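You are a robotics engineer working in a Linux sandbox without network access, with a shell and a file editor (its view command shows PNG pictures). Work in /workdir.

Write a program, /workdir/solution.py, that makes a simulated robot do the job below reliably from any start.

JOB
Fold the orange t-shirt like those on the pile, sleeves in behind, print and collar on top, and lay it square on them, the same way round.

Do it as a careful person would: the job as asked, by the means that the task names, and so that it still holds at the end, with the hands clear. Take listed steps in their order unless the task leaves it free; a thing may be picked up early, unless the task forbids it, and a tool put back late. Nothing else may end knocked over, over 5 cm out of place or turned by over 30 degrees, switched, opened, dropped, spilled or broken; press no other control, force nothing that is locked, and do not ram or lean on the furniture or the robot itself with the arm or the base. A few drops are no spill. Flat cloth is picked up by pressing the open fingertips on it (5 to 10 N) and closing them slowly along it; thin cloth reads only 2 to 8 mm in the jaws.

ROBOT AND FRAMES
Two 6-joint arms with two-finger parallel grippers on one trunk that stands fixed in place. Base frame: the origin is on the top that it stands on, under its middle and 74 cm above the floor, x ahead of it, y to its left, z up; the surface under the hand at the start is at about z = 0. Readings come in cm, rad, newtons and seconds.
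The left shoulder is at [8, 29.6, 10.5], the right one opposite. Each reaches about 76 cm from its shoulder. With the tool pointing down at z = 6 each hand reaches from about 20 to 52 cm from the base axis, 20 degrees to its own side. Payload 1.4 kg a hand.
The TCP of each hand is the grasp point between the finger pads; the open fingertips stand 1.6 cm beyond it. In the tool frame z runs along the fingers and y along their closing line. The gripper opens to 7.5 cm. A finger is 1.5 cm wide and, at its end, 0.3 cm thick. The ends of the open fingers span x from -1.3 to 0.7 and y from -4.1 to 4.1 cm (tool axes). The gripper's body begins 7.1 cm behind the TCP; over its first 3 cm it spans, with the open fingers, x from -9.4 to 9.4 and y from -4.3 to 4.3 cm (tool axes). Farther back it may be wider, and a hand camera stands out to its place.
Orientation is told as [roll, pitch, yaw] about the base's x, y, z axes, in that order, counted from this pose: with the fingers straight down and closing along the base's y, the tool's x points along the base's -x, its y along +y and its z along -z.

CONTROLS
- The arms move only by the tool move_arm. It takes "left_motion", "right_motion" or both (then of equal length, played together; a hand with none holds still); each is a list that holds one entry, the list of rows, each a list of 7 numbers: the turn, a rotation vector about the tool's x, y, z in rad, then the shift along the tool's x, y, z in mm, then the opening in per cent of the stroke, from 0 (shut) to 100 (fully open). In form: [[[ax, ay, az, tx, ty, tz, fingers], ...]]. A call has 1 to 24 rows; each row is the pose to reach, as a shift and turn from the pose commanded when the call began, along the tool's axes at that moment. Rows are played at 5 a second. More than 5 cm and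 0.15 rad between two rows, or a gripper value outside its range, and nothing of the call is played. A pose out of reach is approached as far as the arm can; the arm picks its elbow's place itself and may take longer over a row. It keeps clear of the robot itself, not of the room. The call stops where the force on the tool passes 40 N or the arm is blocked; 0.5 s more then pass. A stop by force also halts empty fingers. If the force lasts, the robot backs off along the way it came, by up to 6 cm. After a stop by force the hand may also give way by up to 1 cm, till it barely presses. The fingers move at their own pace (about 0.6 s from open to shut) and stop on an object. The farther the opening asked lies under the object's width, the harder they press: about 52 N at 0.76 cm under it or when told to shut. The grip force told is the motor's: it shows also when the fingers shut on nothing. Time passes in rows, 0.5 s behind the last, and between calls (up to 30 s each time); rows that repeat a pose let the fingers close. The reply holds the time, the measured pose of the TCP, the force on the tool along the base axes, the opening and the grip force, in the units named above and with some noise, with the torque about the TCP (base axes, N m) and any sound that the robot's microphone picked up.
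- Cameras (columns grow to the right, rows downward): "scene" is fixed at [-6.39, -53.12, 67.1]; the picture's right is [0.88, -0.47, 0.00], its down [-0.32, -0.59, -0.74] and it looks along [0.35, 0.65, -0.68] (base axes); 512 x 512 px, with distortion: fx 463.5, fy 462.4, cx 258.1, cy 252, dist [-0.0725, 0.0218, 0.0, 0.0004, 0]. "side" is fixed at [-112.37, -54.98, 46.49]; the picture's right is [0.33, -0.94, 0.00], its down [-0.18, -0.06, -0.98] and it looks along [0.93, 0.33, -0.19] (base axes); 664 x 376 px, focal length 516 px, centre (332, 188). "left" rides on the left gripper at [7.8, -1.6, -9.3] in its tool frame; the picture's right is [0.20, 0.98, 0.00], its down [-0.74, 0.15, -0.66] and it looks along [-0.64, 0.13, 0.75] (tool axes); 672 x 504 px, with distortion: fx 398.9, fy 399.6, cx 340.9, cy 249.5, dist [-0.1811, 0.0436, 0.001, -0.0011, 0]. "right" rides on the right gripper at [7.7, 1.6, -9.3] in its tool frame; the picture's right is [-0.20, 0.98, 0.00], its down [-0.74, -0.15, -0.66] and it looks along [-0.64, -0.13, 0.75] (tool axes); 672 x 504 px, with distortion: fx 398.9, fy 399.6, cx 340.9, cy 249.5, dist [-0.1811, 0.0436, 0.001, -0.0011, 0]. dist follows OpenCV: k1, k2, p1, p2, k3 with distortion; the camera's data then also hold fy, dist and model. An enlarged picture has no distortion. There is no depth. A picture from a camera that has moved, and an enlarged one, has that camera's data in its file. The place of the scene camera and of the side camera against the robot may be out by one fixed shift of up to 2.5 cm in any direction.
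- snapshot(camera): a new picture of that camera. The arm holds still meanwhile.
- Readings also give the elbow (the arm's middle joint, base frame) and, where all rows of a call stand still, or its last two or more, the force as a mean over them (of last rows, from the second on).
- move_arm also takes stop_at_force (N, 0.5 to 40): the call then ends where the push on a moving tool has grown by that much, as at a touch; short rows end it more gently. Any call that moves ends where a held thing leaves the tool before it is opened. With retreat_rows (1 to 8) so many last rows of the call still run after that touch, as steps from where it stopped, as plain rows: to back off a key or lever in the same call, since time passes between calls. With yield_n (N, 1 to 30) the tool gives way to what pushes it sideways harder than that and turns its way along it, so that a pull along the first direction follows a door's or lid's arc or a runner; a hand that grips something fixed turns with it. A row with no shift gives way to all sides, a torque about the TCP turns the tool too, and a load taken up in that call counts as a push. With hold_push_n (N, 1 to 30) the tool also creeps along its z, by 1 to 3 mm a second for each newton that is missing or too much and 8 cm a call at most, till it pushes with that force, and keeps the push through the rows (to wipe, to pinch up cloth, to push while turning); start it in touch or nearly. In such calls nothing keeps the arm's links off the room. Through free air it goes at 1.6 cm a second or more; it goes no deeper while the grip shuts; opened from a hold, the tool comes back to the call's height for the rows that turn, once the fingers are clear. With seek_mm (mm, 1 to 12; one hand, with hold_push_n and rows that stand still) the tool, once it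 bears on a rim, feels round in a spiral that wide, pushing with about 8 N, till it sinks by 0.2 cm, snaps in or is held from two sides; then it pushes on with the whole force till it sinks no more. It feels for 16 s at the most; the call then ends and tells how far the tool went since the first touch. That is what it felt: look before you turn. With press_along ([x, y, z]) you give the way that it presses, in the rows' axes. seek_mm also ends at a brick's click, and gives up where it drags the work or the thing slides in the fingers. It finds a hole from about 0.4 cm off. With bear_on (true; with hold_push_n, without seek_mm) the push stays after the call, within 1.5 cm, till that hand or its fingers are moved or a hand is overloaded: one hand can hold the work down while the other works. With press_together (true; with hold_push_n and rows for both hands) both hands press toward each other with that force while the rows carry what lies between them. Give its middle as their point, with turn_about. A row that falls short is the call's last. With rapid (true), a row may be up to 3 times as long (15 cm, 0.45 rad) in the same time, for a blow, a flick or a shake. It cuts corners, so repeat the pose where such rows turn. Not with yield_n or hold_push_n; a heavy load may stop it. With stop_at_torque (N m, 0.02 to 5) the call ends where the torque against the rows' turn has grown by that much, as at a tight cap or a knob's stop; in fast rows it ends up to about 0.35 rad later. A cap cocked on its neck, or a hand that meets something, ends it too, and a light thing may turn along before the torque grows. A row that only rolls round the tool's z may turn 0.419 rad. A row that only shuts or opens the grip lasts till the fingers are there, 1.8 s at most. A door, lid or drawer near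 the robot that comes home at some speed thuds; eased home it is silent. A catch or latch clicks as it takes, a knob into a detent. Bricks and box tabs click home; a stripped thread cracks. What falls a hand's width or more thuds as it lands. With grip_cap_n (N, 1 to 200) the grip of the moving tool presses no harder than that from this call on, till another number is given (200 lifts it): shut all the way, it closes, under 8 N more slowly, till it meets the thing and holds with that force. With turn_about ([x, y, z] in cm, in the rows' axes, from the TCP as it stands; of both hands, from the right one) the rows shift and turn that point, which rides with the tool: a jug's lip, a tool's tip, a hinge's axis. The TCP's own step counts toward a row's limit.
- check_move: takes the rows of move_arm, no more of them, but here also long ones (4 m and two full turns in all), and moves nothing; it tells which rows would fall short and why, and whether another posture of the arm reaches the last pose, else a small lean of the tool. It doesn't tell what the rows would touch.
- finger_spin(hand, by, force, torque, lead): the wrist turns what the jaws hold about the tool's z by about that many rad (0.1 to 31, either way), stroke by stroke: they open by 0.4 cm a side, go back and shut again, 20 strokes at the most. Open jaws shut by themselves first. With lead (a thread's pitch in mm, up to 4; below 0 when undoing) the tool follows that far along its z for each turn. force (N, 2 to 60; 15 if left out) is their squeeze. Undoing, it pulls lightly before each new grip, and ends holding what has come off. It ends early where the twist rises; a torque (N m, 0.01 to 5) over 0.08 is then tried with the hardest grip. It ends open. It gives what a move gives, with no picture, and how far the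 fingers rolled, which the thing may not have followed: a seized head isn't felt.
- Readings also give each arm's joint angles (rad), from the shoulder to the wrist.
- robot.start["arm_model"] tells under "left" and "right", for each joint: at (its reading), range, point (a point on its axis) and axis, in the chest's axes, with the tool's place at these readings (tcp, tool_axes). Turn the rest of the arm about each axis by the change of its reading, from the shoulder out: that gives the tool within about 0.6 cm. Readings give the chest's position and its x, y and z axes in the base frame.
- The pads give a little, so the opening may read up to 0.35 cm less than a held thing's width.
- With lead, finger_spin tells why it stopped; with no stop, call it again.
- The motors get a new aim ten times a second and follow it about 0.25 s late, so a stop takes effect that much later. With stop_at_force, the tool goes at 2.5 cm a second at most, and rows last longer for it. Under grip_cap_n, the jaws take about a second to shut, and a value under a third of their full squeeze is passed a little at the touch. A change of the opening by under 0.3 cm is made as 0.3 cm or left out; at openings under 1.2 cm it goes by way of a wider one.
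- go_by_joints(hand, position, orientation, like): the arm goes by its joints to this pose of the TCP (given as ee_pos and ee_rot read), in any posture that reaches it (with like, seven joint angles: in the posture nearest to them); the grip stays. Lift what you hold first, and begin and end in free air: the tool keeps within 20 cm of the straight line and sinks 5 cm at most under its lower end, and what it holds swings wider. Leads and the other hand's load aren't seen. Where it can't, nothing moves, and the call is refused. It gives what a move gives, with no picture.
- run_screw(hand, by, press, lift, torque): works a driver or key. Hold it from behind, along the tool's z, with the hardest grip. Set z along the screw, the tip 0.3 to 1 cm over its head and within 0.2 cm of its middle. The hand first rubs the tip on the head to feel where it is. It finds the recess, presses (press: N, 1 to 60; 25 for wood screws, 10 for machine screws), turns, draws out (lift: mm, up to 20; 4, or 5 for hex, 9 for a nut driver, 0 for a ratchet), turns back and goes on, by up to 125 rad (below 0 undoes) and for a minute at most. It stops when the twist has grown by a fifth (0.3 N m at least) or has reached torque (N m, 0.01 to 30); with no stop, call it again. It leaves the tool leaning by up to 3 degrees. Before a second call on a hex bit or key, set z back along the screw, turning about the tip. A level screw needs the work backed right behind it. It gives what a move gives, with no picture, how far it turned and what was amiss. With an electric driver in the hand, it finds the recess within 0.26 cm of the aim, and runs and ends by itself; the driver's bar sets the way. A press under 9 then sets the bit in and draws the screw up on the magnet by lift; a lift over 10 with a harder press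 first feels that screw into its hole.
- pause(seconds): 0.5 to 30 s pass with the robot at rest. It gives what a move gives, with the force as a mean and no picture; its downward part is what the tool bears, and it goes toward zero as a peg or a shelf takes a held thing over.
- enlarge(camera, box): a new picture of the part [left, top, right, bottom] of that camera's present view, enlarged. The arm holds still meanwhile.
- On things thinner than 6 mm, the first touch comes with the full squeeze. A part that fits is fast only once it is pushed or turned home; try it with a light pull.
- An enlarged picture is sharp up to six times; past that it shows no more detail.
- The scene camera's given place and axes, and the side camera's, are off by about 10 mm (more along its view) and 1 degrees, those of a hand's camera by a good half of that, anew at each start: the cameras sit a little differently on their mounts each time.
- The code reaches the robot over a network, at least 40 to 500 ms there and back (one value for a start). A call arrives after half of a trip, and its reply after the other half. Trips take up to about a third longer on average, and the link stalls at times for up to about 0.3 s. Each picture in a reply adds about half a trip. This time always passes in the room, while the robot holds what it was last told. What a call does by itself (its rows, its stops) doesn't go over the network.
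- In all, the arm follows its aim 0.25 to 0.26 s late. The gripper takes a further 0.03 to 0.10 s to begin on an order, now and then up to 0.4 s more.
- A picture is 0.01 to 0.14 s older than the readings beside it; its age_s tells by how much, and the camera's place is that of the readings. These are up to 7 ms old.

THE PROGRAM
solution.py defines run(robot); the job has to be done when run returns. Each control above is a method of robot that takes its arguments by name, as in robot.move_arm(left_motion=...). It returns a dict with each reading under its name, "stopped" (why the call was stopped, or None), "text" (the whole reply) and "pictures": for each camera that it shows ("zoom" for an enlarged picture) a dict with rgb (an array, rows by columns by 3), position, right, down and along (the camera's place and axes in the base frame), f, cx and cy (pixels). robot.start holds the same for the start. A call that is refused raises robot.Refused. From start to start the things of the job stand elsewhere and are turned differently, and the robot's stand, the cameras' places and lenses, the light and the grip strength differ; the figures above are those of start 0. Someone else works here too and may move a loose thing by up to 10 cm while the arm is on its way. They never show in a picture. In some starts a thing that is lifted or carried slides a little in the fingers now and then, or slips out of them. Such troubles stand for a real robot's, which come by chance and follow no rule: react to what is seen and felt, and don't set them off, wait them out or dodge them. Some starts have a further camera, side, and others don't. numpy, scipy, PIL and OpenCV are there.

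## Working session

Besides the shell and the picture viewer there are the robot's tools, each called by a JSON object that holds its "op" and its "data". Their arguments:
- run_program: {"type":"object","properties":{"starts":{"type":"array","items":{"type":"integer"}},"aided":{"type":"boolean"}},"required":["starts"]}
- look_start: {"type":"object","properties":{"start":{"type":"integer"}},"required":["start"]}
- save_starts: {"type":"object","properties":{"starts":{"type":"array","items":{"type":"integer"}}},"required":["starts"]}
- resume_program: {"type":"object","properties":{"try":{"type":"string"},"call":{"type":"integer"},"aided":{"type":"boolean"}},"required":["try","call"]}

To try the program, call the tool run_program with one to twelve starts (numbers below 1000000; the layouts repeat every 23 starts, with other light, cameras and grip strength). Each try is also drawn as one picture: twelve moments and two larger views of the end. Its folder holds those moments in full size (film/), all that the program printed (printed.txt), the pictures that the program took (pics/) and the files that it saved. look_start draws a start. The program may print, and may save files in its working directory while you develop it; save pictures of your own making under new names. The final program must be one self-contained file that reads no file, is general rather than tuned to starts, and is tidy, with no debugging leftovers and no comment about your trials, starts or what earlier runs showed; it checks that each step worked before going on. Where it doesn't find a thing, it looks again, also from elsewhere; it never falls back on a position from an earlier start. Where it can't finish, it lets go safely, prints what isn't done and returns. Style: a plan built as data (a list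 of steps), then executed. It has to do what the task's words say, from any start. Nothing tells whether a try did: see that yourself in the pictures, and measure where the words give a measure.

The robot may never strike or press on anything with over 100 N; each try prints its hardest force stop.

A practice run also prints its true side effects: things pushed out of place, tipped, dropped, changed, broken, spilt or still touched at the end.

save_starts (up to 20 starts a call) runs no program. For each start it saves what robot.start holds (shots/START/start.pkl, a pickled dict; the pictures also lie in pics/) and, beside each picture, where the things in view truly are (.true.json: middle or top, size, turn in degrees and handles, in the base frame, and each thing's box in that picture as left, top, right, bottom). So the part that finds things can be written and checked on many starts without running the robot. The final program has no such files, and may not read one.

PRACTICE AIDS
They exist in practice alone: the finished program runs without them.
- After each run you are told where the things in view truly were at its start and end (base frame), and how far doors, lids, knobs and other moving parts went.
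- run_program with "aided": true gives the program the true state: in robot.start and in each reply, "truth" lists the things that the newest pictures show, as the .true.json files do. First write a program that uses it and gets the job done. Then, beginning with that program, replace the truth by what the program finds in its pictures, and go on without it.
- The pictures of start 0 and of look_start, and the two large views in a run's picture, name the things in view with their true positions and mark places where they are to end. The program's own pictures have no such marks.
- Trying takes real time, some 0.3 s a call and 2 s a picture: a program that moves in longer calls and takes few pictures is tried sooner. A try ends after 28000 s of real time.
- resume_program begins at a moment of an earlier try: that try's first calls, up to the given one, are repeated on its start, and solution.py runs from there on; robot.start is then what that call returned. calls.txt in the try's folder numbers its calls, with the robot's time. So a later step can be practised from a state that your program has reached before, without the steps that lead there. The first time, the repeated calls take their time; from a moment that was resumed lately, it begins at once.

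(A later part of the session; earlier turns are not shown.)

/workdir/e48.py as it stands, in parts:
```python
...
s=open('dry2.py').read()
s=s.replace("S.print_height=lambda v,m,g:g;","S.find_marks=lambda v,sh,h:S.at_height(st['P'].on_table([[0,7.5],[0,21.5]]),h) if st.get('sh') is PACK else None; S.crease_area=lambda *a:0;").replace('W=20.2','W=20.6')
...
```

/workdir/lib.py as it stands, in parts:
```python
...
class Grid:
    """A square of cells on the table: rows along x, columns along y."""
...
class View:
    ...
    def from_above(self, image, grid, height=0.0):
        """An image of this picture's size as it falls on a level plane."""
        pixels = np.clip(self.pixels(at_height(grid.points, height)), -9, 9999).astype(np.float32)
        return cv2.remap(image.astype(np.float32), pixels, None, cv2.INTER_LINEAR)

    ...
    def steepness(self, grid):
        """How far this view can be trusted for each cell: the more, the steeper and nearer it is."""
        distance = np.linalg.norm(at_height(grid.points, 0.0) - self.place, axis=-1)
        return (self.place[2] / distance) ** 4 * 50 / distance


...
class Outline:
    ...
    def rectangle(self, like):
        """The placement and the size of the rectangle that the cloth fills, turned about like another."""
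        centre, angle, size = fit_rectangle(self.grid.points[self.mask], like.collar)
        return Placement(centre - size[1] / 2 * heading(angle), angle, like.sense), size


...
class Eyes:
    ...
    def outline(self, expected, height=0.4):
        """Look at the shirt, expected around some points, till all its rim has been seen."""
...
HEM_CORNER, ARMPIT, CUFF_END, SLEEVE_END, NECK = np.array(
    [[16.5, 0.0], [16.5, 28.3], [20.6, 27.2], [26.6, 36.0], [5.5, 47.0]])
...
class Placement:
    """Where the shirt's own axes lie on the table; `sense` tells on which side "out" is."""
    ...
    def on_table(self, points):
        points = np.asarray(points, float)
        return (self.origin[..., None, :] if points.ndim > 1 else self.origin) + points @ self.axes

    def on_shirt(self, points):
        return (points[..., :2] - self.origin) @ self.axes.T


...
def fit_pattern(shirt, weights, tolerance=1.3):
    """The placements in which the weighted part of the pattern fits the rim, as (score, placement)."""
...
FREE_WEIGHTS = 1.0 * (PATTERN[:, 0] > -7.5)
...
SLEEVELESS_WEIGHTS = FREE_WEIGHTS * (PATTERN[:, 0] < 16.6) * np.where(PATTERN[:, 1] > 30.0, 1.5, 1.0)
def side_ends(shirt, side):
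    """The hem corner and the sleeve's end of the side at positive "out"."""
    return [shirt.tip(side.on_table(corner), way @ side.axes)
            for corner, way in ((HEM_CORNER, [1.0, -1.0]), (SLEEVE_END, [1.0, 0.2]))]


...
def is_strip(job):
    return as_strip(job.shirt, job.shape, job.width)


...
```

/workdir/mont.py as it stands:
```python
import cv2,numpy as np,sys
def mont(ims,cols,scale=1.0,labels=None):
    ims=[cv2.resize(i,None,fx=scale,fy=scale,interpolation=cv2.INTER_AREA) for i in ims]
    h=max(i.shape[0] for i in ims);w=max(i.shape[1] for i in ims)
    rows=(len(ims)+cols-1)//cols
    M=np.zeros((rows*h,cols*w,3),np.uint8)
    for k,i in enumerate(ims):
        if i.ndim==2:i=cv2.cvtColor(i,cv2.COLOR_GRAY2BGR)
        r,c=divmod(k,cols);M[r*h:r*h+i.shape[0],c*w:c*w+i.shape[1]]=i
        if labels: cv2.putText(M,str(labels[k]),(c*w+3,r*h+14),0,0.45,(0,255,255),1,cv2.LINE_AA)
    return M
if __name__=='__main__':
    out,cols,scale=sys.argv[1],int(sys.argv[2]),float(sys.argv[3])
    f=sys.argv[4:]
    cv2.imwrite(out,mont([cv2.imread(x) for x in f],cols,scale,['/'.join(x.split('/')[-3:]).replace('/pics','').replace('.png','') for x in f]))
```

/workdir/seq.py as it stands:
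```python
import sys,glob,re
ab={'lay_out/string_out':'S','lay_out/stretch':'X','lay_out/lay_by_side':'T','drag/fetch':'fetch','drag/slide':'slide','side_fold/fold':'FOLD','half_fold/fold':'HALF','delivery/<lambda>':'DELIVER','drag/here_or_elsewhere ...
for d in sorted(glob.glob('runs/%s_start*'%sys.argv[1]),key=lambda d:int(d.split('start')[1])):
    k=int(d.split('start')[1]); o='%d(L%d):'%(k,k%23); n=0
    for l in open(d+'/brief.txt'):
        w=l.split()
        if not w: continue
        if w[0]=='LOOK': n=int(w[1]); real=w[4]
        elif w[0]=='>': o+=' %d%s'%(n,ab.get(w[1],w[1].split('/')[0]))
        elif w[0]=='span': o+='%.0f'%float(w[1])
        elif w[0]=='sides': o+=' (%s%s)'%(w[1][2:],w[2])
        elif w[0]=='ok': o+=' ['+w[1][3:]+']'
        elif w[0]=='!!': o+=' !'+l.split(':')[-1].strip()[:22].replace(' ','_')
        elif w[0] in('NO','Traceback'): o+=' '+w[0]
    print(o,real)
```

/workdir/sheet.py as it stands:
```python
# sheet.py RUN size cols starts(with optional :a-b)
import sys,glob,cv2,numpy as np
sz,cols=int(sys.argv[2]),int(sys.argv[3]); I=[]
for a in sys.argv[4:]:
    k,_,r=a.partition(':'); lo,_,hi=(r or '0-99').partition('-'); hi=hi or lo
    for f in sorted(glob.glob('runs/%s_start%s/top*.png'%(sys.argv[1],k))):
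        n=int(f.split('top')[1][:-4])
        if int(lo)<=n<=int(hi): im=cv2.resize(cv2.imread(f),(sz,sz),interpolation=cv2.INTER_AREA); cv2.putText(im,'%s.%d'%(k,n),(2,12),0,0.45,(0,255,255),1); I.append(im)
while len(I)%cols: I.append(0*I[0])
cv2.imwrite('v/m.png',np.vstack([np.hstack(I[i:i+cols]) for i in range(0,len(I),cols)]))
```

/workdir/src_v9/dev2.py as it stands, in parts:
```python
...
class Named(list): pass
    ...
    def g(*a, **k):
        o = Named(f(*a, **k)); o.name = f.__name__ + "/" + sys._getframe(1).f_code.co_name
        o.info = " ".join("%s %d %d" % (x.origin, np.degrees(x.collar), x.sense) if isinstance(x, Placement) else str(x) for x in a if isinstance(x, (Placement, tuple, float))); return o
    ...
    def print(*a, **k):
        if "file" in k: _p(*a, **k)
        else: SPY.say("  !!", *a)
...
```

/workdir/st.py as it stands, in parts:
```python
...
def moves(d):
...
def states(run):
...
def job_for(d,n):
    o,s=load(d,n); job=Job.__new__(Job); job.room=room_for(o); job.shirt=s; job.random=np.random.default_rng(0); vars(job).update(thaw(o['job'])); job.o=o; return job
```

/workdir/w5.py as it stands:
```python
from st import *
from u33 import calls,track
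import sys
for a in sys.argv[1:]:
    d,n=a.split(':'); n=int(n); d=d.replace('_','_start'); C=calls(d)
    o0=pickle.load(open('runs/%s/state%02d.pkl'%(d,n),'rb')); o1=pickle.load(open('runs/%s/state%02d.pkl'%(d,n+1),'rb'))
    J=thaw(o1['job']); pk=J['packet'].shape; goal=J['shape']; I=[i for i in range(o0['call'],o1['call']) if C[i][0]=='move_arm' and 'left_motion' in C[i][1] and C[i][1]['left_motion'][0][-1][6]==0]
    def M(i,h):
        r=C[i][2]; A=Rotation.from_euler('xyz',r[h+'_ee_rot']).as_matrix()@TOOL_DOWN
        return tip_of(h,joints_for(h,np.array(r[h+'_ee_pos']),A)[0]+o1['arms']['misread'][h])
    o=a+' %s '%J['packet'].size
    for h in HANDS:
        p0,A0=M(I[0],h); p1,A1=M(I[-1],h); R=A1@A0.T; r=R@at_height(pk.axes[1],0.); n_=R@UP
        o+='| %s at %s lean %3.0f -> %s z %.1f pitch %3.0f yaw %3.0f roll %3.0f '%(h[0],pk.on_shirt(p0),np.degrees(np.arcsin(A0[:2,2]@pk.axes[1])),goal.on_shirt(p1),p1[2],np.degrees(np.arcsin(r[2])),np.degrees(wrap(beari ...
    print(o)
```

```bash
cd /workdir && export OMP_NUM_THREADS=1; cat > w6.py <<'E'
# half-open -> strip -> packet, aligned
from st import *
from mont import mont
import sys
def warp(s,shape,lo,hi,t,h=0.9,w=15,cell=0.14):
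    class Gd: pass
    u,v=np.meshgrid(np.arange(-w,w,cell),np.arange(hi,lo,-cell)); g=Grid(shape.origin,5,1); g.points=shape.on_table(np.stack([u,v],-1).reshape(-1,2)).reshape(*u.shape,2); g.cell=cell
    acc=0;ws=1e-12
    for vw in s.views:
        k=(vw.steepness(g)**6*(vw.from_above(vw.clear,g,h)>0.99))[...,None]; acc=acc+k*vw.from_above(vw.rgb,g,h); ws=ws+k
    im=np.ascontiguousarray(np.clip((acc/ws)[...,::-1]*1.25,0,255).astype(np.uint8))
    for c,p in zip('hhssn',t['own_corners']+[t['neck']]) if t else ():
        q=shape.on_shirt(np.array(p)); cv2.circle(im,(int((q[0]+w)/cell),int((hi-q[1])/cell)),3,(255,0,0) if c=='s' else (0,255,0),-1)
    return im
if __name__=='__main__':
  I=[];L=[]
  for d in sorted(sum([glob.glob('runs/%s_start*'%r) for r in sys.argv[1:]],[])):
    d=d[5:]; M=moves(d)
    for n in M:
        if M[n]['name'].startswith('half_fold') and not M[n]['broke'] and n+1 in M:
            k=max(j for j in M if j<n and M[j]['name'].startswith('side_fold'))
            j1=job_for(d,k+1); folds=j1.form.size; j=job_for(d,n); f=is_strip(j); j2=job_for(d,n+1); t=j.o['truth']; t2=j2.o['truth']
            sh,size=j2.shirt.rectangle(j2.shape); sh=Placement(sh.origin,sh.collar,-f.shape.sense)
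            print(d[9:],n,folds,f.size,*f.shape.on_shirt(np.array(t['own_corners'][2:])),'|',size,*sh.on_shirt(np.array(t2['own_corners'][2:])))
            I.append(np.vstack([warp(j.shirt,f.shape,-2,49,t),warp(j2.shirt,sh,-2,26,t2,2.0)[::-1]])); L.append('%s.%d'%(d[9:],n))
  cv2.imwrite('v/m.png',mont(I,9,0.8,L))
E
rm -f v/m.png; python3 w6.py 042 043
```

```text
415 9 [ 8.8 10.8] [21.  47.5] [ 4.4 34.7] [-5.5 38.4] | [22.5 23.1] [-0.1  8.8] [6.3 9.9]
416 15 [ 9.6 10.5] [20.5 47.1] [-7.3 35.1] [ 3.1 35.3] | [21.  22.3] [ 0.9 10.8] [-7.8 14.5]
417 6 [7.2 9.9] [20.  46.6] [ 7.7 35.8] [ 3.  36.9] | [20.1 23.5] [10.2 12.6] [-6.8 11.5]
417 23 [9.2 8.8] [20.9 46.8] [-0.5 37.1] [-6.1 38.9] | [23.1 21.5] [-8.9 12.5] [2.7 8. ]
418 15 [ 9.3 10.9] [19.4 47.5] [-5.9 39.2] [ 4.  36.9] | [21.3 21.9] [0.3 9.7] [-8.  14.6]
419 11 [8.9 8.5] [19.5 46.4] [ 2.2 35.6] [-6.1 35.5] | [23.8 51.2] [-0.3 14.8] [0.9 6. ]
424 23 [ 7.8 10.1] [19.3 47.2] [ 4.4 35.7] [-7.6 37.2] | [20.7 22.2] [ 0.1 12.2] [ 4.8 11.1]
426 7 [10.1  9.7] [20.5 46. ] [-4.5 37.7] [ 3.1 33.2] | [22.3 22.7] [1.9 7.8] [-8.2  9.1]
426 16 [ 9.8 11.3] [20.6 45.5] [-3.7 36.3] [ 3.2 34. ] | [22.6 22.7] [-0.  15.3] [-7.8  9.4]
426 23 [9.4 9.6] [21.2 47.3] [ 4.3 35.6] [-6.1 36.4] | [22.  22.5] [-4.3 12.9] [6.6 6.9]
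463 11 [9.4 8.3] [20.  46.2] [ 0.9 36.7] [-6.6 37.4] | [22. 23.] [-10.   13.3] [10.2  2.8]
465 8 [8.8 8.3] [19.7 47.2] [ 3.5 36.8] [-5.6 34.4] | [20.8 22.5] [-3.7 13.9] [-0.4 10. ]
466 8 [9.5 8. ] [19.7 46.4] [ 0.9 37.8] [-7.9 38.4] | [20.5 22.8] [-7.  13.8] [ 5.1 10.3]
469 9 [ 8.6 10.2] [20.5 47.3] [ 3.1 35.1] [-5.4 38.8] | [22.2 22.8] [-8.4 16.3] [ 3.7 13.1]
472 11 [10.2 10.9] [20.4 46.9] [-3.7 38.7] [ 2.6 33.6] | [21.7 23.7] [10.9 14.3] [-4.4  9.9]
473 29 [8.6 8.6] [17.7 46. ] [-6.8 37.4] [ 1.5 35.3] | [19.  22.2] [ 4.4 12.7] [-5.8 14.5]
474 10 [10.   8.7] [19.2 46.1] [ 2.4 36.6] [-6.4 36.9] | [20.6 22.6] [-2.2 12.7] [ 4.8 10.9]
477 13 [10.3  9.4] [20.2 47.3] [ 1.8 35.9] [-4.8 36.1] | [22.  23.2] [-10.3  12.4] [ 6.9 13.2]
478 8 [9. 9.] [17.8 46.4] [ 1.2 36.4] [-7.6 36.8] | [19.2 22.5] [-7.3 10.2] [-1.3  6.4]
481 8 [10.4  9.6] [18.9 47.1] [ 1.7 34.8] [-6.5 36.5] | [20.6 22. ] [-2.3  7.3] [1.9 8.3]
482 15 [10.1  7.9] [19.9 46.1] [-4.9 37.4] [ 1.4 35.5] | [22.7 22.5] [ 2.1 13.2] [-4.2 13.3]
482 40 [ 9.4 10.4] [19.7 46.7] [-6.3 38.7] [-1.4 36.2] | [22.6 22.7] [-0.8 15.3] [-12.    7.8]
```

View /workdir/v/m.png

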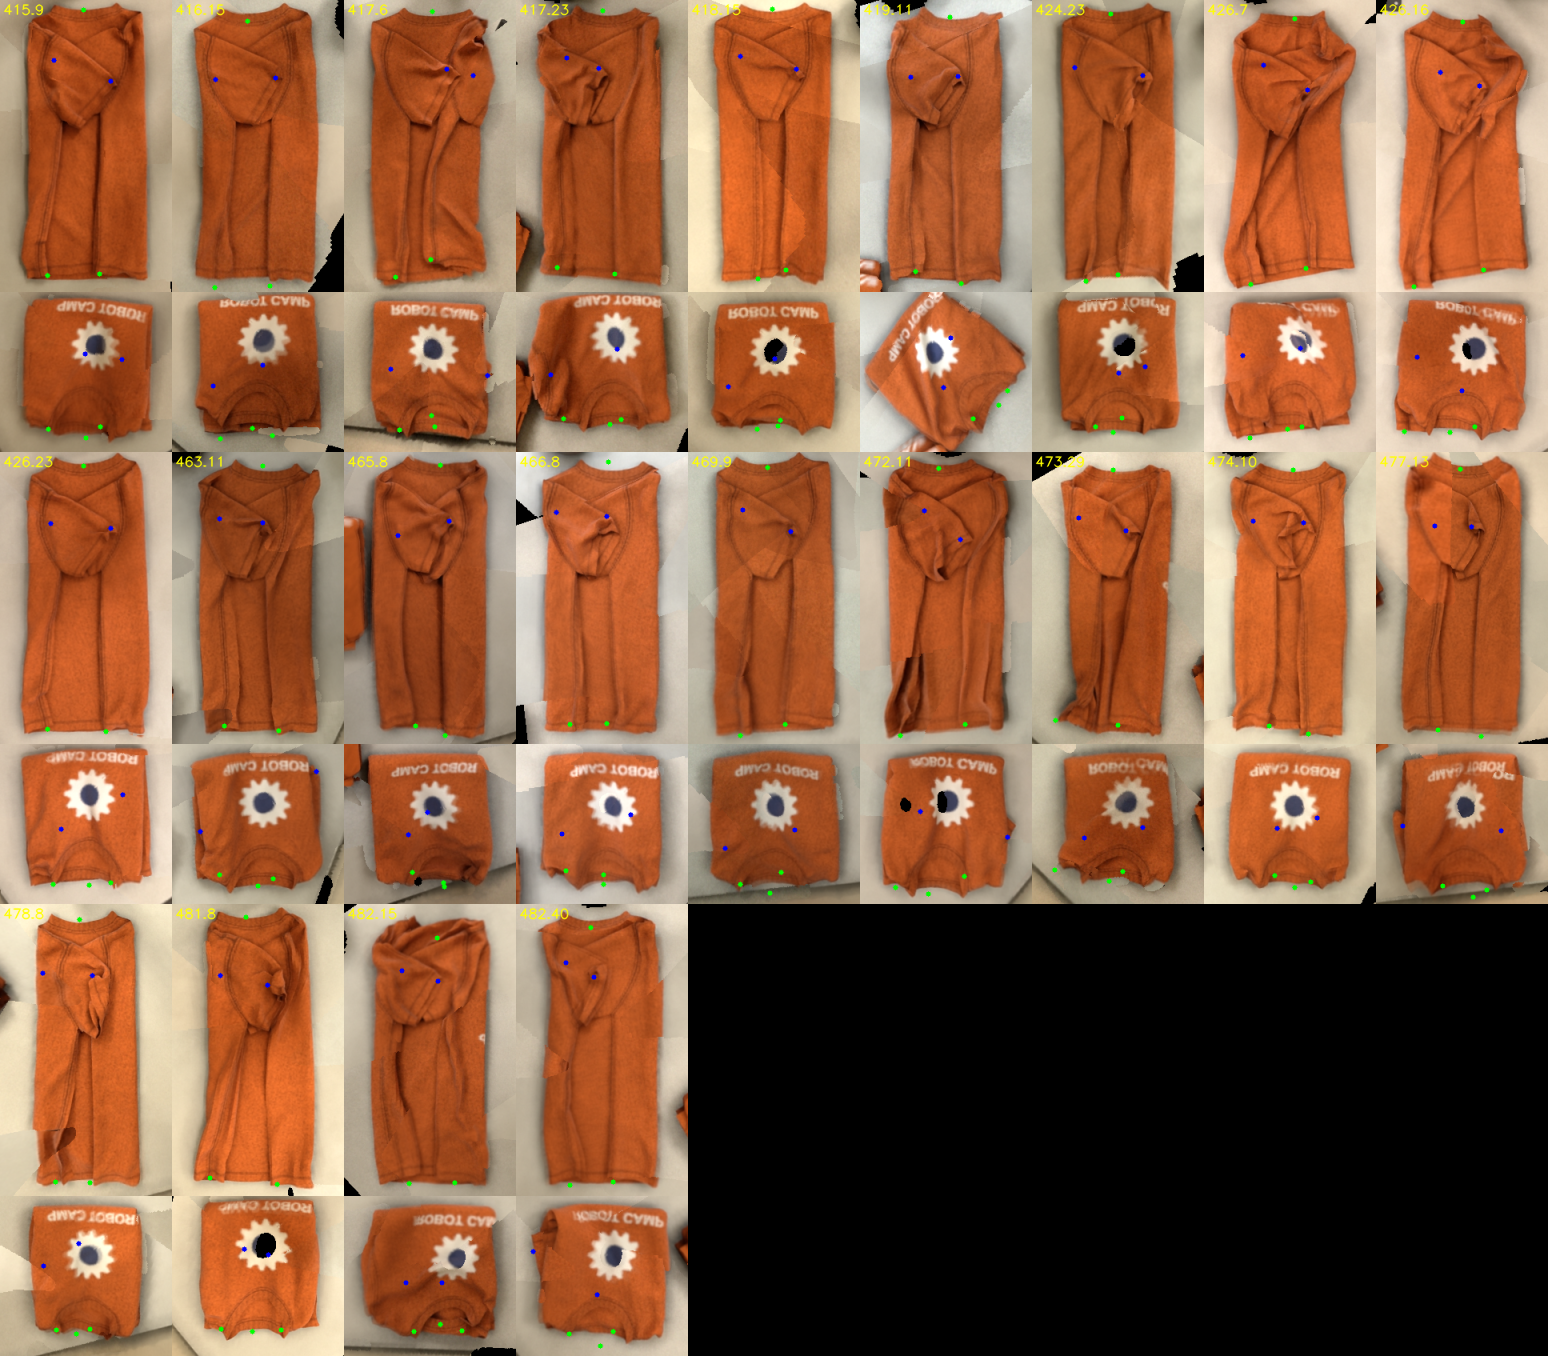

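```bash
cd /workdir && export OMP_NUM_THREADS=1
cat > w7.py <<'E'
# packet slides
from w6 import *
I=[];L=[]
for d in sorted(sum([glob.glob('runs/%s_start*'%r) for r in sys.argv[1:]],[])):
    d=d[5:]; M=moves(d); K=[]
    for n in M:
        if M[n]['name']=='drag/here_or_elsewhere' and n+1 in M and [M[j]['name'] for j in M if j<n and M[j]['name'][:4] in('half','side','lay_') and not M[j]['broke']][-1][:4]=='half':
            j=job_for(d,n); sh=j.shirt.rectangle(j.shape)[0]
            print(d[9:],n,M[n]['line'][26:].split('after')[0],*[sh.on_shirt(g) for g in M[n]['grips'].values()],M[n]['broke']); K+=[n,n+1]
    for k in sorted(set(K)):
        j=job_for(d,k); I.append(warp(j.shirt,j.shirt.rectangle(j.shape)[0],-3,27,j.o['truth'],2.0)); L.append('%s.%d'%(d[9:],k))
cv2.imwrite('v/m.png',mont(I,8,0.9,L))
E
rm -f v/m.png; python3 w7.py 042 043
```

```text
415 10  [36.6  6.7] 14 -1 [30.5 15.1] -16 -1 cost 0.5  [-9.9  1.1] [10.5  1. ] False
417 8  [33.   3.3] 38 -1 [25.6  0.6] 22 -1 cost 0.6  [-9.2  0.7] [9.4 0.4] False
424 24  [27.9 16.5] 71 -1 [19.2 13.1] 11 -1 cost 0.6  [-9.5  0.6] [ 9.9 17.9] False
463 12  [36.5  3.5] 334 -1 [29.5 -2.5] 364 -1 cost 0.8  [-10.4   1.8] [8.1 1.5] False
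465 10  [39.5 -6.4] 28 -1 [32.1 -4.9] 29 -1 cost 1.1  [9.3 1.5] [-9.6 17.6] False
472 12  [33.5  2.3] 364 -1 [30.1  9.5] 339 -1 cost 0.6  [-9.5  1.2] [9.1 1.4] False
473 31  [37.8  2.7] 316 -1 [30.2  3.2] 342 -1 cost 1.1  [-7.6  0.6] [8.3 1.4] False
474 11  [34.6 -2.5] 341 -1 [30.  -4.8] 358 -1 cost 0.7  [-8.9  1.3] [9.3 1.4] False
477 14  [ 43.4 -12.9] 35 -1 [ 33.  -10.5] 16 -1 cost 0.8  [-9.4  1.9] [8.8 1.1] False
478 9  [39.7 -6.7] 31 -1 [32.3 -7.2] 14 -1 cost 0.8  [-8.5  1. ] [8.1 1.1] False
481 9  [37.2  5.8] 5 -1 [32.1 11.2] -14 -1 cost 0.7  [-9.3  1.2] [9.1 1.5] False
```

View /workdir/v/m.png

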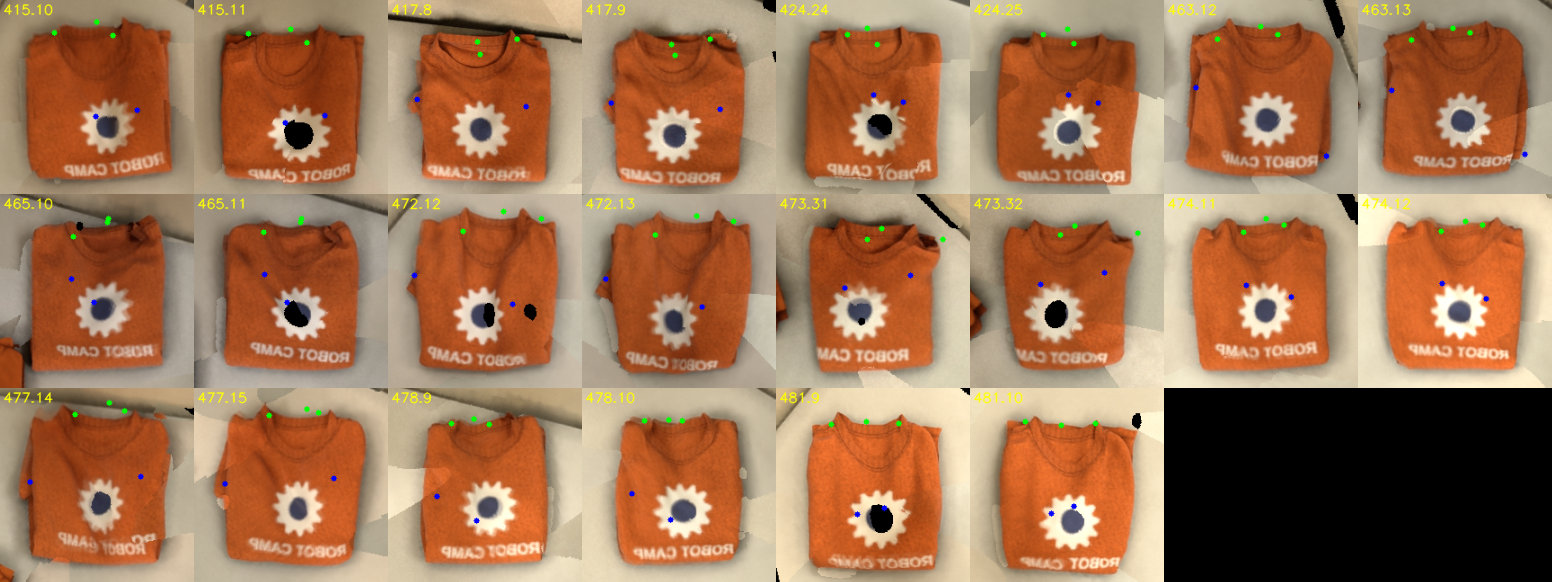

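```bash
cd /workdir && export OMP_NUM_THREADS=1; python3 seq.py 043 | grep -E "^(471|473|482)"; grep -h SURVEY runs/043_start47[13]/brief.txt; grep -h "by_side" runs/043_start47[13]/brief.txt | awk '{printf "%s %s %s %s %s | ",$3,$4,$5,$6,$7}'; rm -f v/m.png; python3 sheet.py 043 190 8 471:4-15 471:17-28 473:4-27
```

```text
471(L11): 0S 1S 2X46 3X43 4X54 (59n1) 5T46 (89n2) 6fetch (87n2) 7T42 (92n2) 8T42 (90n3) 9T42 (89n2) 10T42 (90n3) 11T42 (89n2) 12T42 (86n2) 13X52 (60n2) 14T42 15S 16S 17X50 18X52 19X43 20X49 21S 22S 23X50 24X41 25X53 (62n8) 26T42 (88n1) 27T42 (88n2) 28T43 (89n3) 29T42 (86n3) 30T42 (91n2) 31T42 (86n1) 32T42 (91n2) 33T42 (90n2) 34X52 (60n3) 35T45 real=4795
473(L13): 0S 1S 2X48 (92n1) 3fetch (91n1) 4T45 (87n0) 5T42 (85n1) 6T42 (91n1) 7T42 (85n1) 8T41 (92n1) 9T42 (85n1) 10T41 (86n2) 11X53 12X54 13X41 (75n11) 14T43 (70n4) 15T43 16S 17S 18X49 19X53 (83n2) 20T45 (91n1) 21T42 (86n1) 22T42 (92n2) 23T41 (91n1) 24T42 (91n2) 25T42 (91n1) 26T42 [half_open] 27FOLD [strip] 28slide [strip] 29HALF [packet] 31slide 33S 34S 35X53 36X53 (90n2) 37T45 real=4793
482(L22): 0S !a_pinch_took_too_littl 1S 2S 3X44 4X54 5X46 6X48 7S 8S 9X53 (63n44) 10T42 (73n1) 11T42 [half_open] 12FOLD [strip] 13slide [strip] 14HALF !a_pinch_took_too_littl [strip] 15HALF 17S 18S 19X45 (63n1) 20T36 (82n2) 21T40 (87n2) 22T41 (91n2) 23T42 [half_open] 24FOLD [strip] 25slide [strip] 26HALF !a_pose_was_out_of_reac [strip] 27HALF !a_pose_was_out_of_reac [strip] 28HALF NO (62n5) 28S 28S 28S 28S 28S 29S !the_held_thing_left_th 30S 31X46 (84n1) 32T41 (87n3) 33T40 (81n3) 34T40 (88n2) 35T40 (88n3) 36T40 [half_open] 37FOLD [strip] 38slide [strip] 39slide [strip] 40HALF [packet] 41delivery [stacked] [square] !!!_The_shirt_is_folded real=4671
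SURVEY [(44, 48.0), (135, 23.0), (-135, 22.0), (-44, 96.5)] left 22 [  9.9 -18. ] 63 -1 right 23 [12.3 22.1] -74 1
SURVEY [(0, 62.5), (89, 46.5), (180, 6.5), (-88, 74.5)] left 6 [22.2 -1.3] 88 -1 right 4 [34.9 37.4] -109 1
[ 40.8 -14.1] 43 1 | [ 40.8 -14.1] 43 1 | [ 40.8 -14.1] 43 1 | [ 40.8 -14.1] 43 1 | [ 40.8 -14.1] 43 1 | [ 40.8 -14.1] 43 1 | [ 40.8 -14.1] 43 1 | [11.4 6.1] 63 -1 (26.0, | [11.4 6.1] 63 -1 (26.0, | [ 40.8 -14.1] 43 1 | [ 40.8 -14.1] 43 1 | [ 40.8 -14.1] 43 1 | [ 40.8 -14.1] 43 1 | [ 40.8 -14.1] 43 1 | [ 40.8 -14.1] 43 1 | [ 40.8 -14.1] 43 1 | [11.4 6.1] 63 -1 (26.0, | [18.5 19.6] -109 1 (26.0, | [18.5 19.6] -109 1 (26.0, | [18.5 19.6] -109 1 (26.0, | [18.5 19.6] -109 1 (26.0, | [18.5 19.6] -109 1 (26.0, | [18.5 19.6] -109 1 (26.0, | [18.5 19.6] -109 1 (26.0, | [18.5 19.6] -109 1 (26.0, | [18.5 19.6] -109 1 (26.0, | [13.5 21.3] 88 -1 (26.0, | [13.5 21.3] 88 -1 (26.0, | [13.5 21.3] 88 -1 (26.0, | [13.5 21.3] 88 -1 (26.0, | [13.5 21.3] 88 -1 (26.0, | [13.5 21.3] 88 -1 (26.0, | [13.5 21.3] 88 -1 (26.0, | [13.5 21.3] 88 -1 (26.0, | 
```

View /workdir/v/m.png

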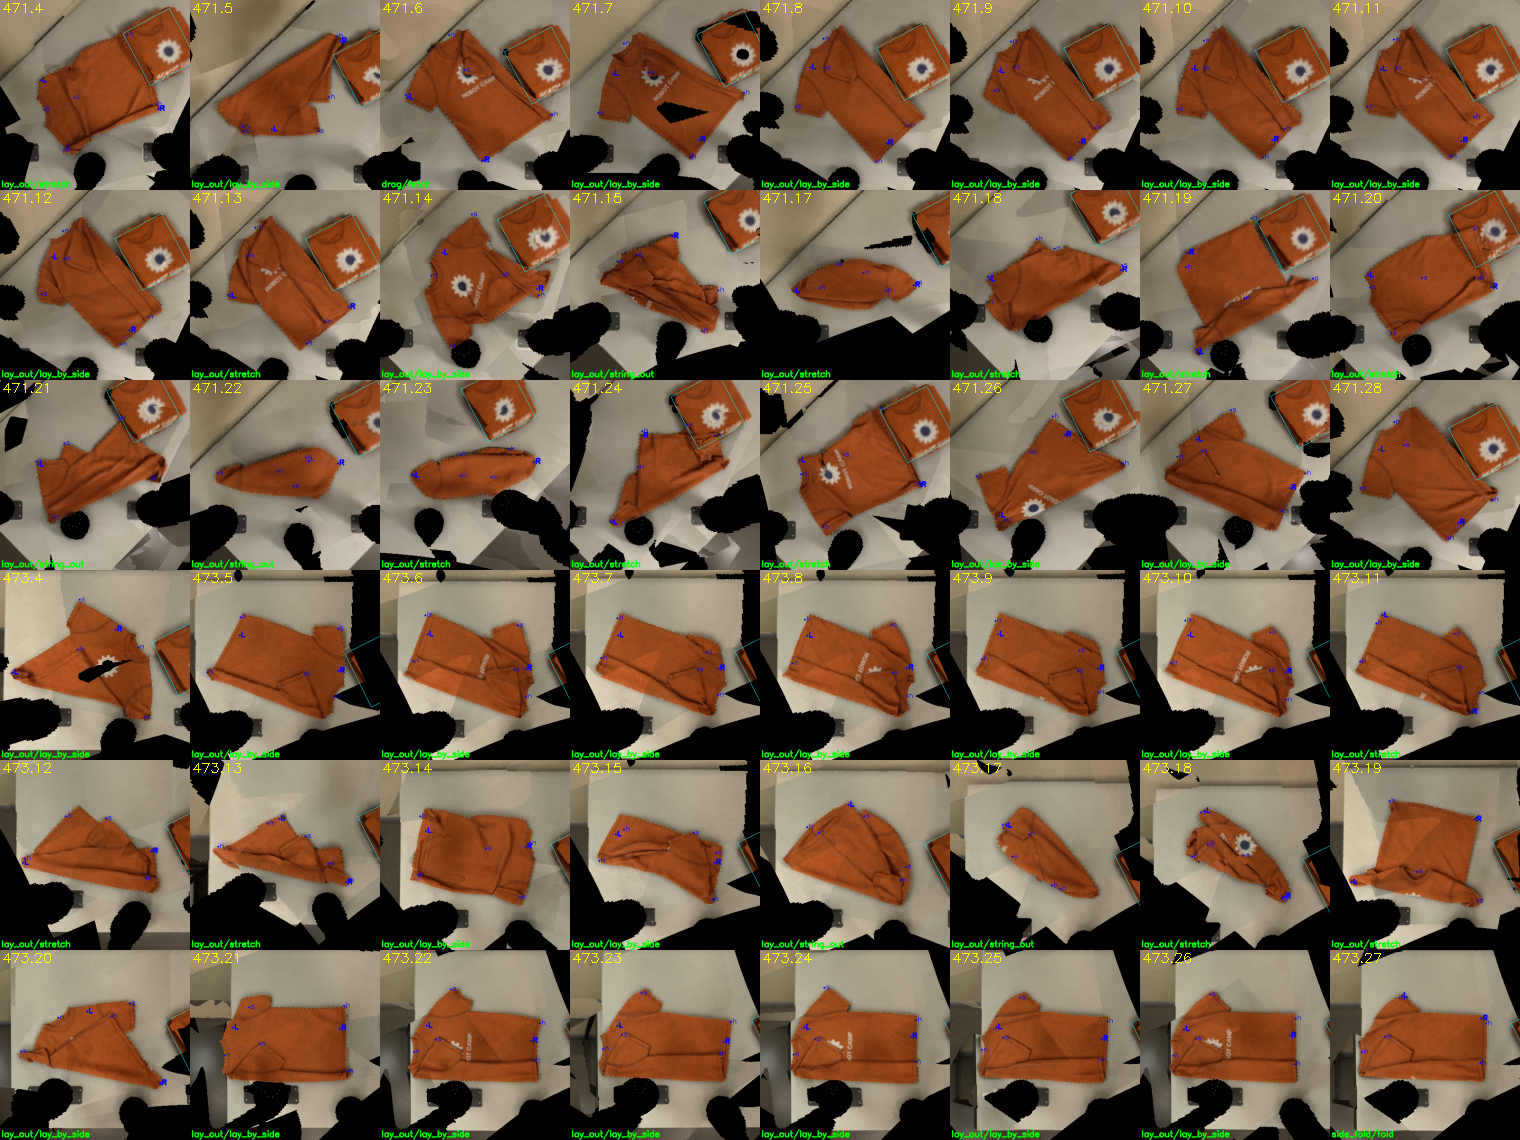

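```bash
cd /workdir && export OMP_NUM_THREADS=1; cat > w8.py <<'E'
# all on-line T lays: why not half open
from w6 import *
I=[];L=[]
run=sys.argv[1]
for r in states(run):
    b=r['by']
    if not b or 'by_side' not in b['name'] or ' 44.5 ' not in b['line'] or b['broke']: continue
    s=outline(r)
    if s.area<950: continue
    score, side = fit_pattern(s, 0.25 * FREE_WEIGHTS + SLEEVELESS_WEIGHTS)[0]
    ends = side_ends(s, side); shape = Placement(side.origin, side.collar, -side.sense); out, up = shape.on_shirt(s.rim).T
    on = (out > 3) & (up > 4) & (up < 39)
    if on.sum()<20: continue
    line = np.polyfit(up[on], out[on], 1); folds = np.polyval(line, [0,36]); bulge = np.abs(out - np.polyval(line, up))[on].max()
    e=side.on_shirt(np.array(ends)) - [HEM_CORNER, SLEEVE_END]; t=r['truth']; ts=side.on_shirt(np.array(t['own_corners'][2:])); ts=ts[ts[:,0].argmax()]
    print('%s.%d'%(r['d'][9:],r['n']),b['line'].split(']')[1].split('(')[0].strip(),'%.2f'%score,'up' if s.print_area>2.5 else 'DN','%.1f'%np.linalg.norm(e[0]),e[1],ts-SLEEVE_END,folds,'%.1f'%bulge,'%.0f'%s.area,r['next']['name'][:4])
E
python3 w8.py 043 | sed -e 's/  */ /g' -e 's/\[ /[/g'; rm -f v/m.png; python3 sheet.py 043 380 4 471:8 471:10 471:12 471:30 473:7 473:23 473:25 473:27
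```

```text
463.7 45 1 0.92 up 0.4 [-0.7 -1.1] [-1.6 -1. ] [10.2 9.7] 0.4 1320 lay_
463.8 45 1 0.90 DN 0.1 [-0.4 -0. ] [-1.2 -0.5] [9.4 8.3] 0.5 1268 side
465.6 -72 1 0.87 DN 0.1 [-1.5 -0. ] [-1.9 0.8] [8.8 8.3] 0.3 1255 side
466.6 44 1 0.88 DN 0.1 [-0.3 -1.8] [-1.1 -2.3] [9.5 8. ] 0.3 1256 side
469.7 -77 1 0.92 DN 0.5 [-1. -1.1] [-0.6 -0.7] [8.6 10.2] 0.4 1295 side
471.8 43 1 0.91 DN 0.5 [-1. -0.8] [-2.3 -0.2] [6.7 9.3] 1.8 1268 lay_
471.9 43 1 0.84 up 0.5 [-5.7 3.5] [-10.7 2.8] [5.7 10.6] 2.2 1238 lay_
471.10 43 1 0.87 DN 0.6 [-1.2 -0.1] [-2.3 0. ] [4.4 9.3] 2.5 1220 lay_
471.11 43 1 0.89 up 0.4 [-1.5 -0.7] [-2.9 0.8] [5.4 9.2] 1.9 1237 lay_
471.12 43 1 0.88 DN 1.2 [-2.4 -1.8] [-4.5 -0.8] [6.3 9. ] 2.0 1217 lay_
471.13 43 1 0.84 up 0.8 [-2.2 -2.5] [-3.2 -1.4] [7.7 9.2] 1.9 1226 lay_
471.27 63 -1 0.87 DN 0.5 [-1.5 -1.7] [-1.4 -0.2] [11.7 9.9] 3.9 1318 lay_
471.28 43 1 0.87 DN 0.8 [-0.2 0.1] [-1.3 1.3] [7.8 11.4] 2.3 1344 lay_
471.29 43 1 0.85 up 0.7 [-3.5 1.2] [-4.8 2.5] [6.7 11.2] 1.5 1293 lay_
471.30 43 1 0.85 DN 0.5 [-2. -0.1] [-3.9 2.1] [6.1 10.3] 2.0 1284 lay_
471.31 43 1 0.85 up 0.6 [-6.7 3.4] [-12.1 1.4] [6.2 10.9] 1.9 1249 lay_
471.32 43 1 0.85 DN 1.4 [-2.9 2. ] [-5.2 1.6] [6.7 9.4] 1.9 1248 lay_
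471.33 43 1 0.89 up 0.8 [-2. -2.6] [-3.8 -1.8] [6.7 9.2] 1.9 1235 lay_
471.34 43 1 0.88 DN 0.6 [-2. -0.1] [-3. 1.1] [7.1 8.5] 1.8 1217 lay_
472.5 81 -1 0.79 up 0.8 [-2.4 -2.2] [-4.9 -2.1] [9.6 10.9] 0.4 1360 lay_
472.6 81 -1 0.80 DN 0.3 [-1.8 -3.4] [-2.6 -2.6] [9.9 9.9] 0.6 1325 lay_
472.7 81 -1 0.80 up 0.3 [-3.5 -2.4] [-6.7 -1.7] [10.3 10.5] 0.3 1341 lay_
472.8 81 -1 0.84 DN 0.7 [-4.8 -3. ] [-6.4 -3.5] [10.2 10.9] 1.0 1332 side
472.35 81 -1 0.56 up 0.6 [-0.9 -5.1] [0.6 -8.4] [10.5 3. ] 0.3 1147 lay_
473.6 -109 1 0.83 up 1.2 [-2.1 -1.9] [-2.4 -2.2] [9.3 9.1] 0.3 1262 lay_
473.7 -109 1 0.85 DN 0.3 [-7.4 -0.2] [-12.3 0. ] [9.3 8.2] 0.5 1197 lay_
473.8 -109 1 0.82 up 1.1 [-2.5 -3.7] [-3.6 -4.4] [9.2 8.7] 0.3 1241 lay_
473.9 -109 1 0.86 DN 0.4 [-7.5 -0.4] [-13. -2.5] [8.8 8.9] 1.1 1211 lay_
473.10 -109 1 0.81 up 0.7 [-3.4 -4.3] [-5.4 -4.8] [8.9 7.6] 0.3 1192 lay_
473.11 -109 1 0.80 DN 0.4 [-5.1 -5. ] [-7.1 -7. ] [9. 7.4] 2.1 1181 lay_
473.16 -109 1 0.41 DN 4.4 [-1.2 -0. ] [-3.2 -7.4] [-0.7 6.5] 0.3 1169 lay_
473.22 88 -1 0.85 up 1.0 [-2. -1.9] [-2.4 -1.1] [7.9 11.8] 4.0 1316 lay_
473.23 88 -1 0.91 DN 0.1 [-1.9 -1.5] [-3.7 -0.6] [5.7 11.6] 3.9 1272 lay_
473.24 88 -1 0.90 up 0.7 [-1.5 -1.4] [-1.6 0.1] [9.2 11.4] 4.2 1327 lay_
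473.25 88 -1 0.89 DN 0.4 [-2.8 -3.1] [-5.1 -1.8] [8.8 9.5] 1.9 1273 lay_
473.26 88 -1 0.88 up 0.4 [-2.5 -3.3] [-3.6 -2.9] [9.5 10.4] 4.6 1283 lay_
473.27 88 -1 0.84 DN 0.6 [-3.1 -3.4] [-4.8 -2.5] [8.6 8.6] 1.0 1225 side
474.6 43 1 0.91 up 0.3 [-0.8 -0.6] [-1.2 -0. ] [9.9 8.9] 0.2 1291 lay_
474.7 43 1 0.88 DN 0.7 [-1.4 -1.6] [-3. -1.3] [10. 8.7] 0.4 1289 side
477.10 -74 1 0.87 up 1.0 [-2.1 -1.6] [-1.5 -2.5] [9.1 10.8] 0.7 1334 lay_
477.11 -74 1 0.87 DN 0.7 [-2.4 -1.7] [-3.6 -1.7] [10.3 9.4] 0.5 1321 side
478.5 -67 1 0.90 up 1.5 [-0.8 -1.9] [-2.6 -0.7] [8.2 8.9] 0.4 1236 lay_
478.6 -67 1 0.88 DN 0.9 [-4.7 0.6] [-7.6 1.3] [9. 9.] 0.3 1260 side
481.5 -105 1 0.88 up 0.5 [-1.3 -2.8] [-2.2 -2.2] [10. 9.6] 0.2 1298 lay_
481.6 -105 1 0.88 DN 0.6 [-4.7 -2. ] [-7.8 -2.7] [10.4 9.6] 0.4 1289 side
482.11 136 1 0.71 up 0.7 [-2.7 0.8] [-4. 2.5] [0.1 5.7] 0.3 996 lay_
482.12 -44 -1 0.86 DN 0.7 [-1.9 0.2] [-3.5 1.4] [10.1 7.9] 1.4 1234 side
482.23 136 1 0.89 up 0.3 [-1.3 -2.1] [-3.8 -2.1] [7.6 9.7] 0.4 1277 lay_
482.24 136 1 0.86 DN 0.9 [-2.5 -2.3] [-6. -2.2] [9.8 9.3] 0.3 1302 side
482.33 -70 1 0.79 up 0.1 [-8.1 2.6] [-12.8 3.4] [8.3 10.7] 0.3 1265 lay_
482.34 -44 -1 0.79 up 0.4 [-1.6 0.4] [-3.6 2. ] [10.9 12.7] 0.3 1444 lay_
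482.35 -44 -1 0.79 DN 0.7 [-1.5 1.3] [-2.8 1.1] [9.6 9.6] 0.3 1339 lay_
482.36 -44 -1 0.82 up 0.7 [-1.6 1.6] [-3.4 3.1] [9.4 10.5] 0.7 1333 lay_
482.37 -44 -1 0.84 DN 1.1 [-3.6 2.1] [-6.5 2.6] [9.4 10.4] 0.3 1334 side
```

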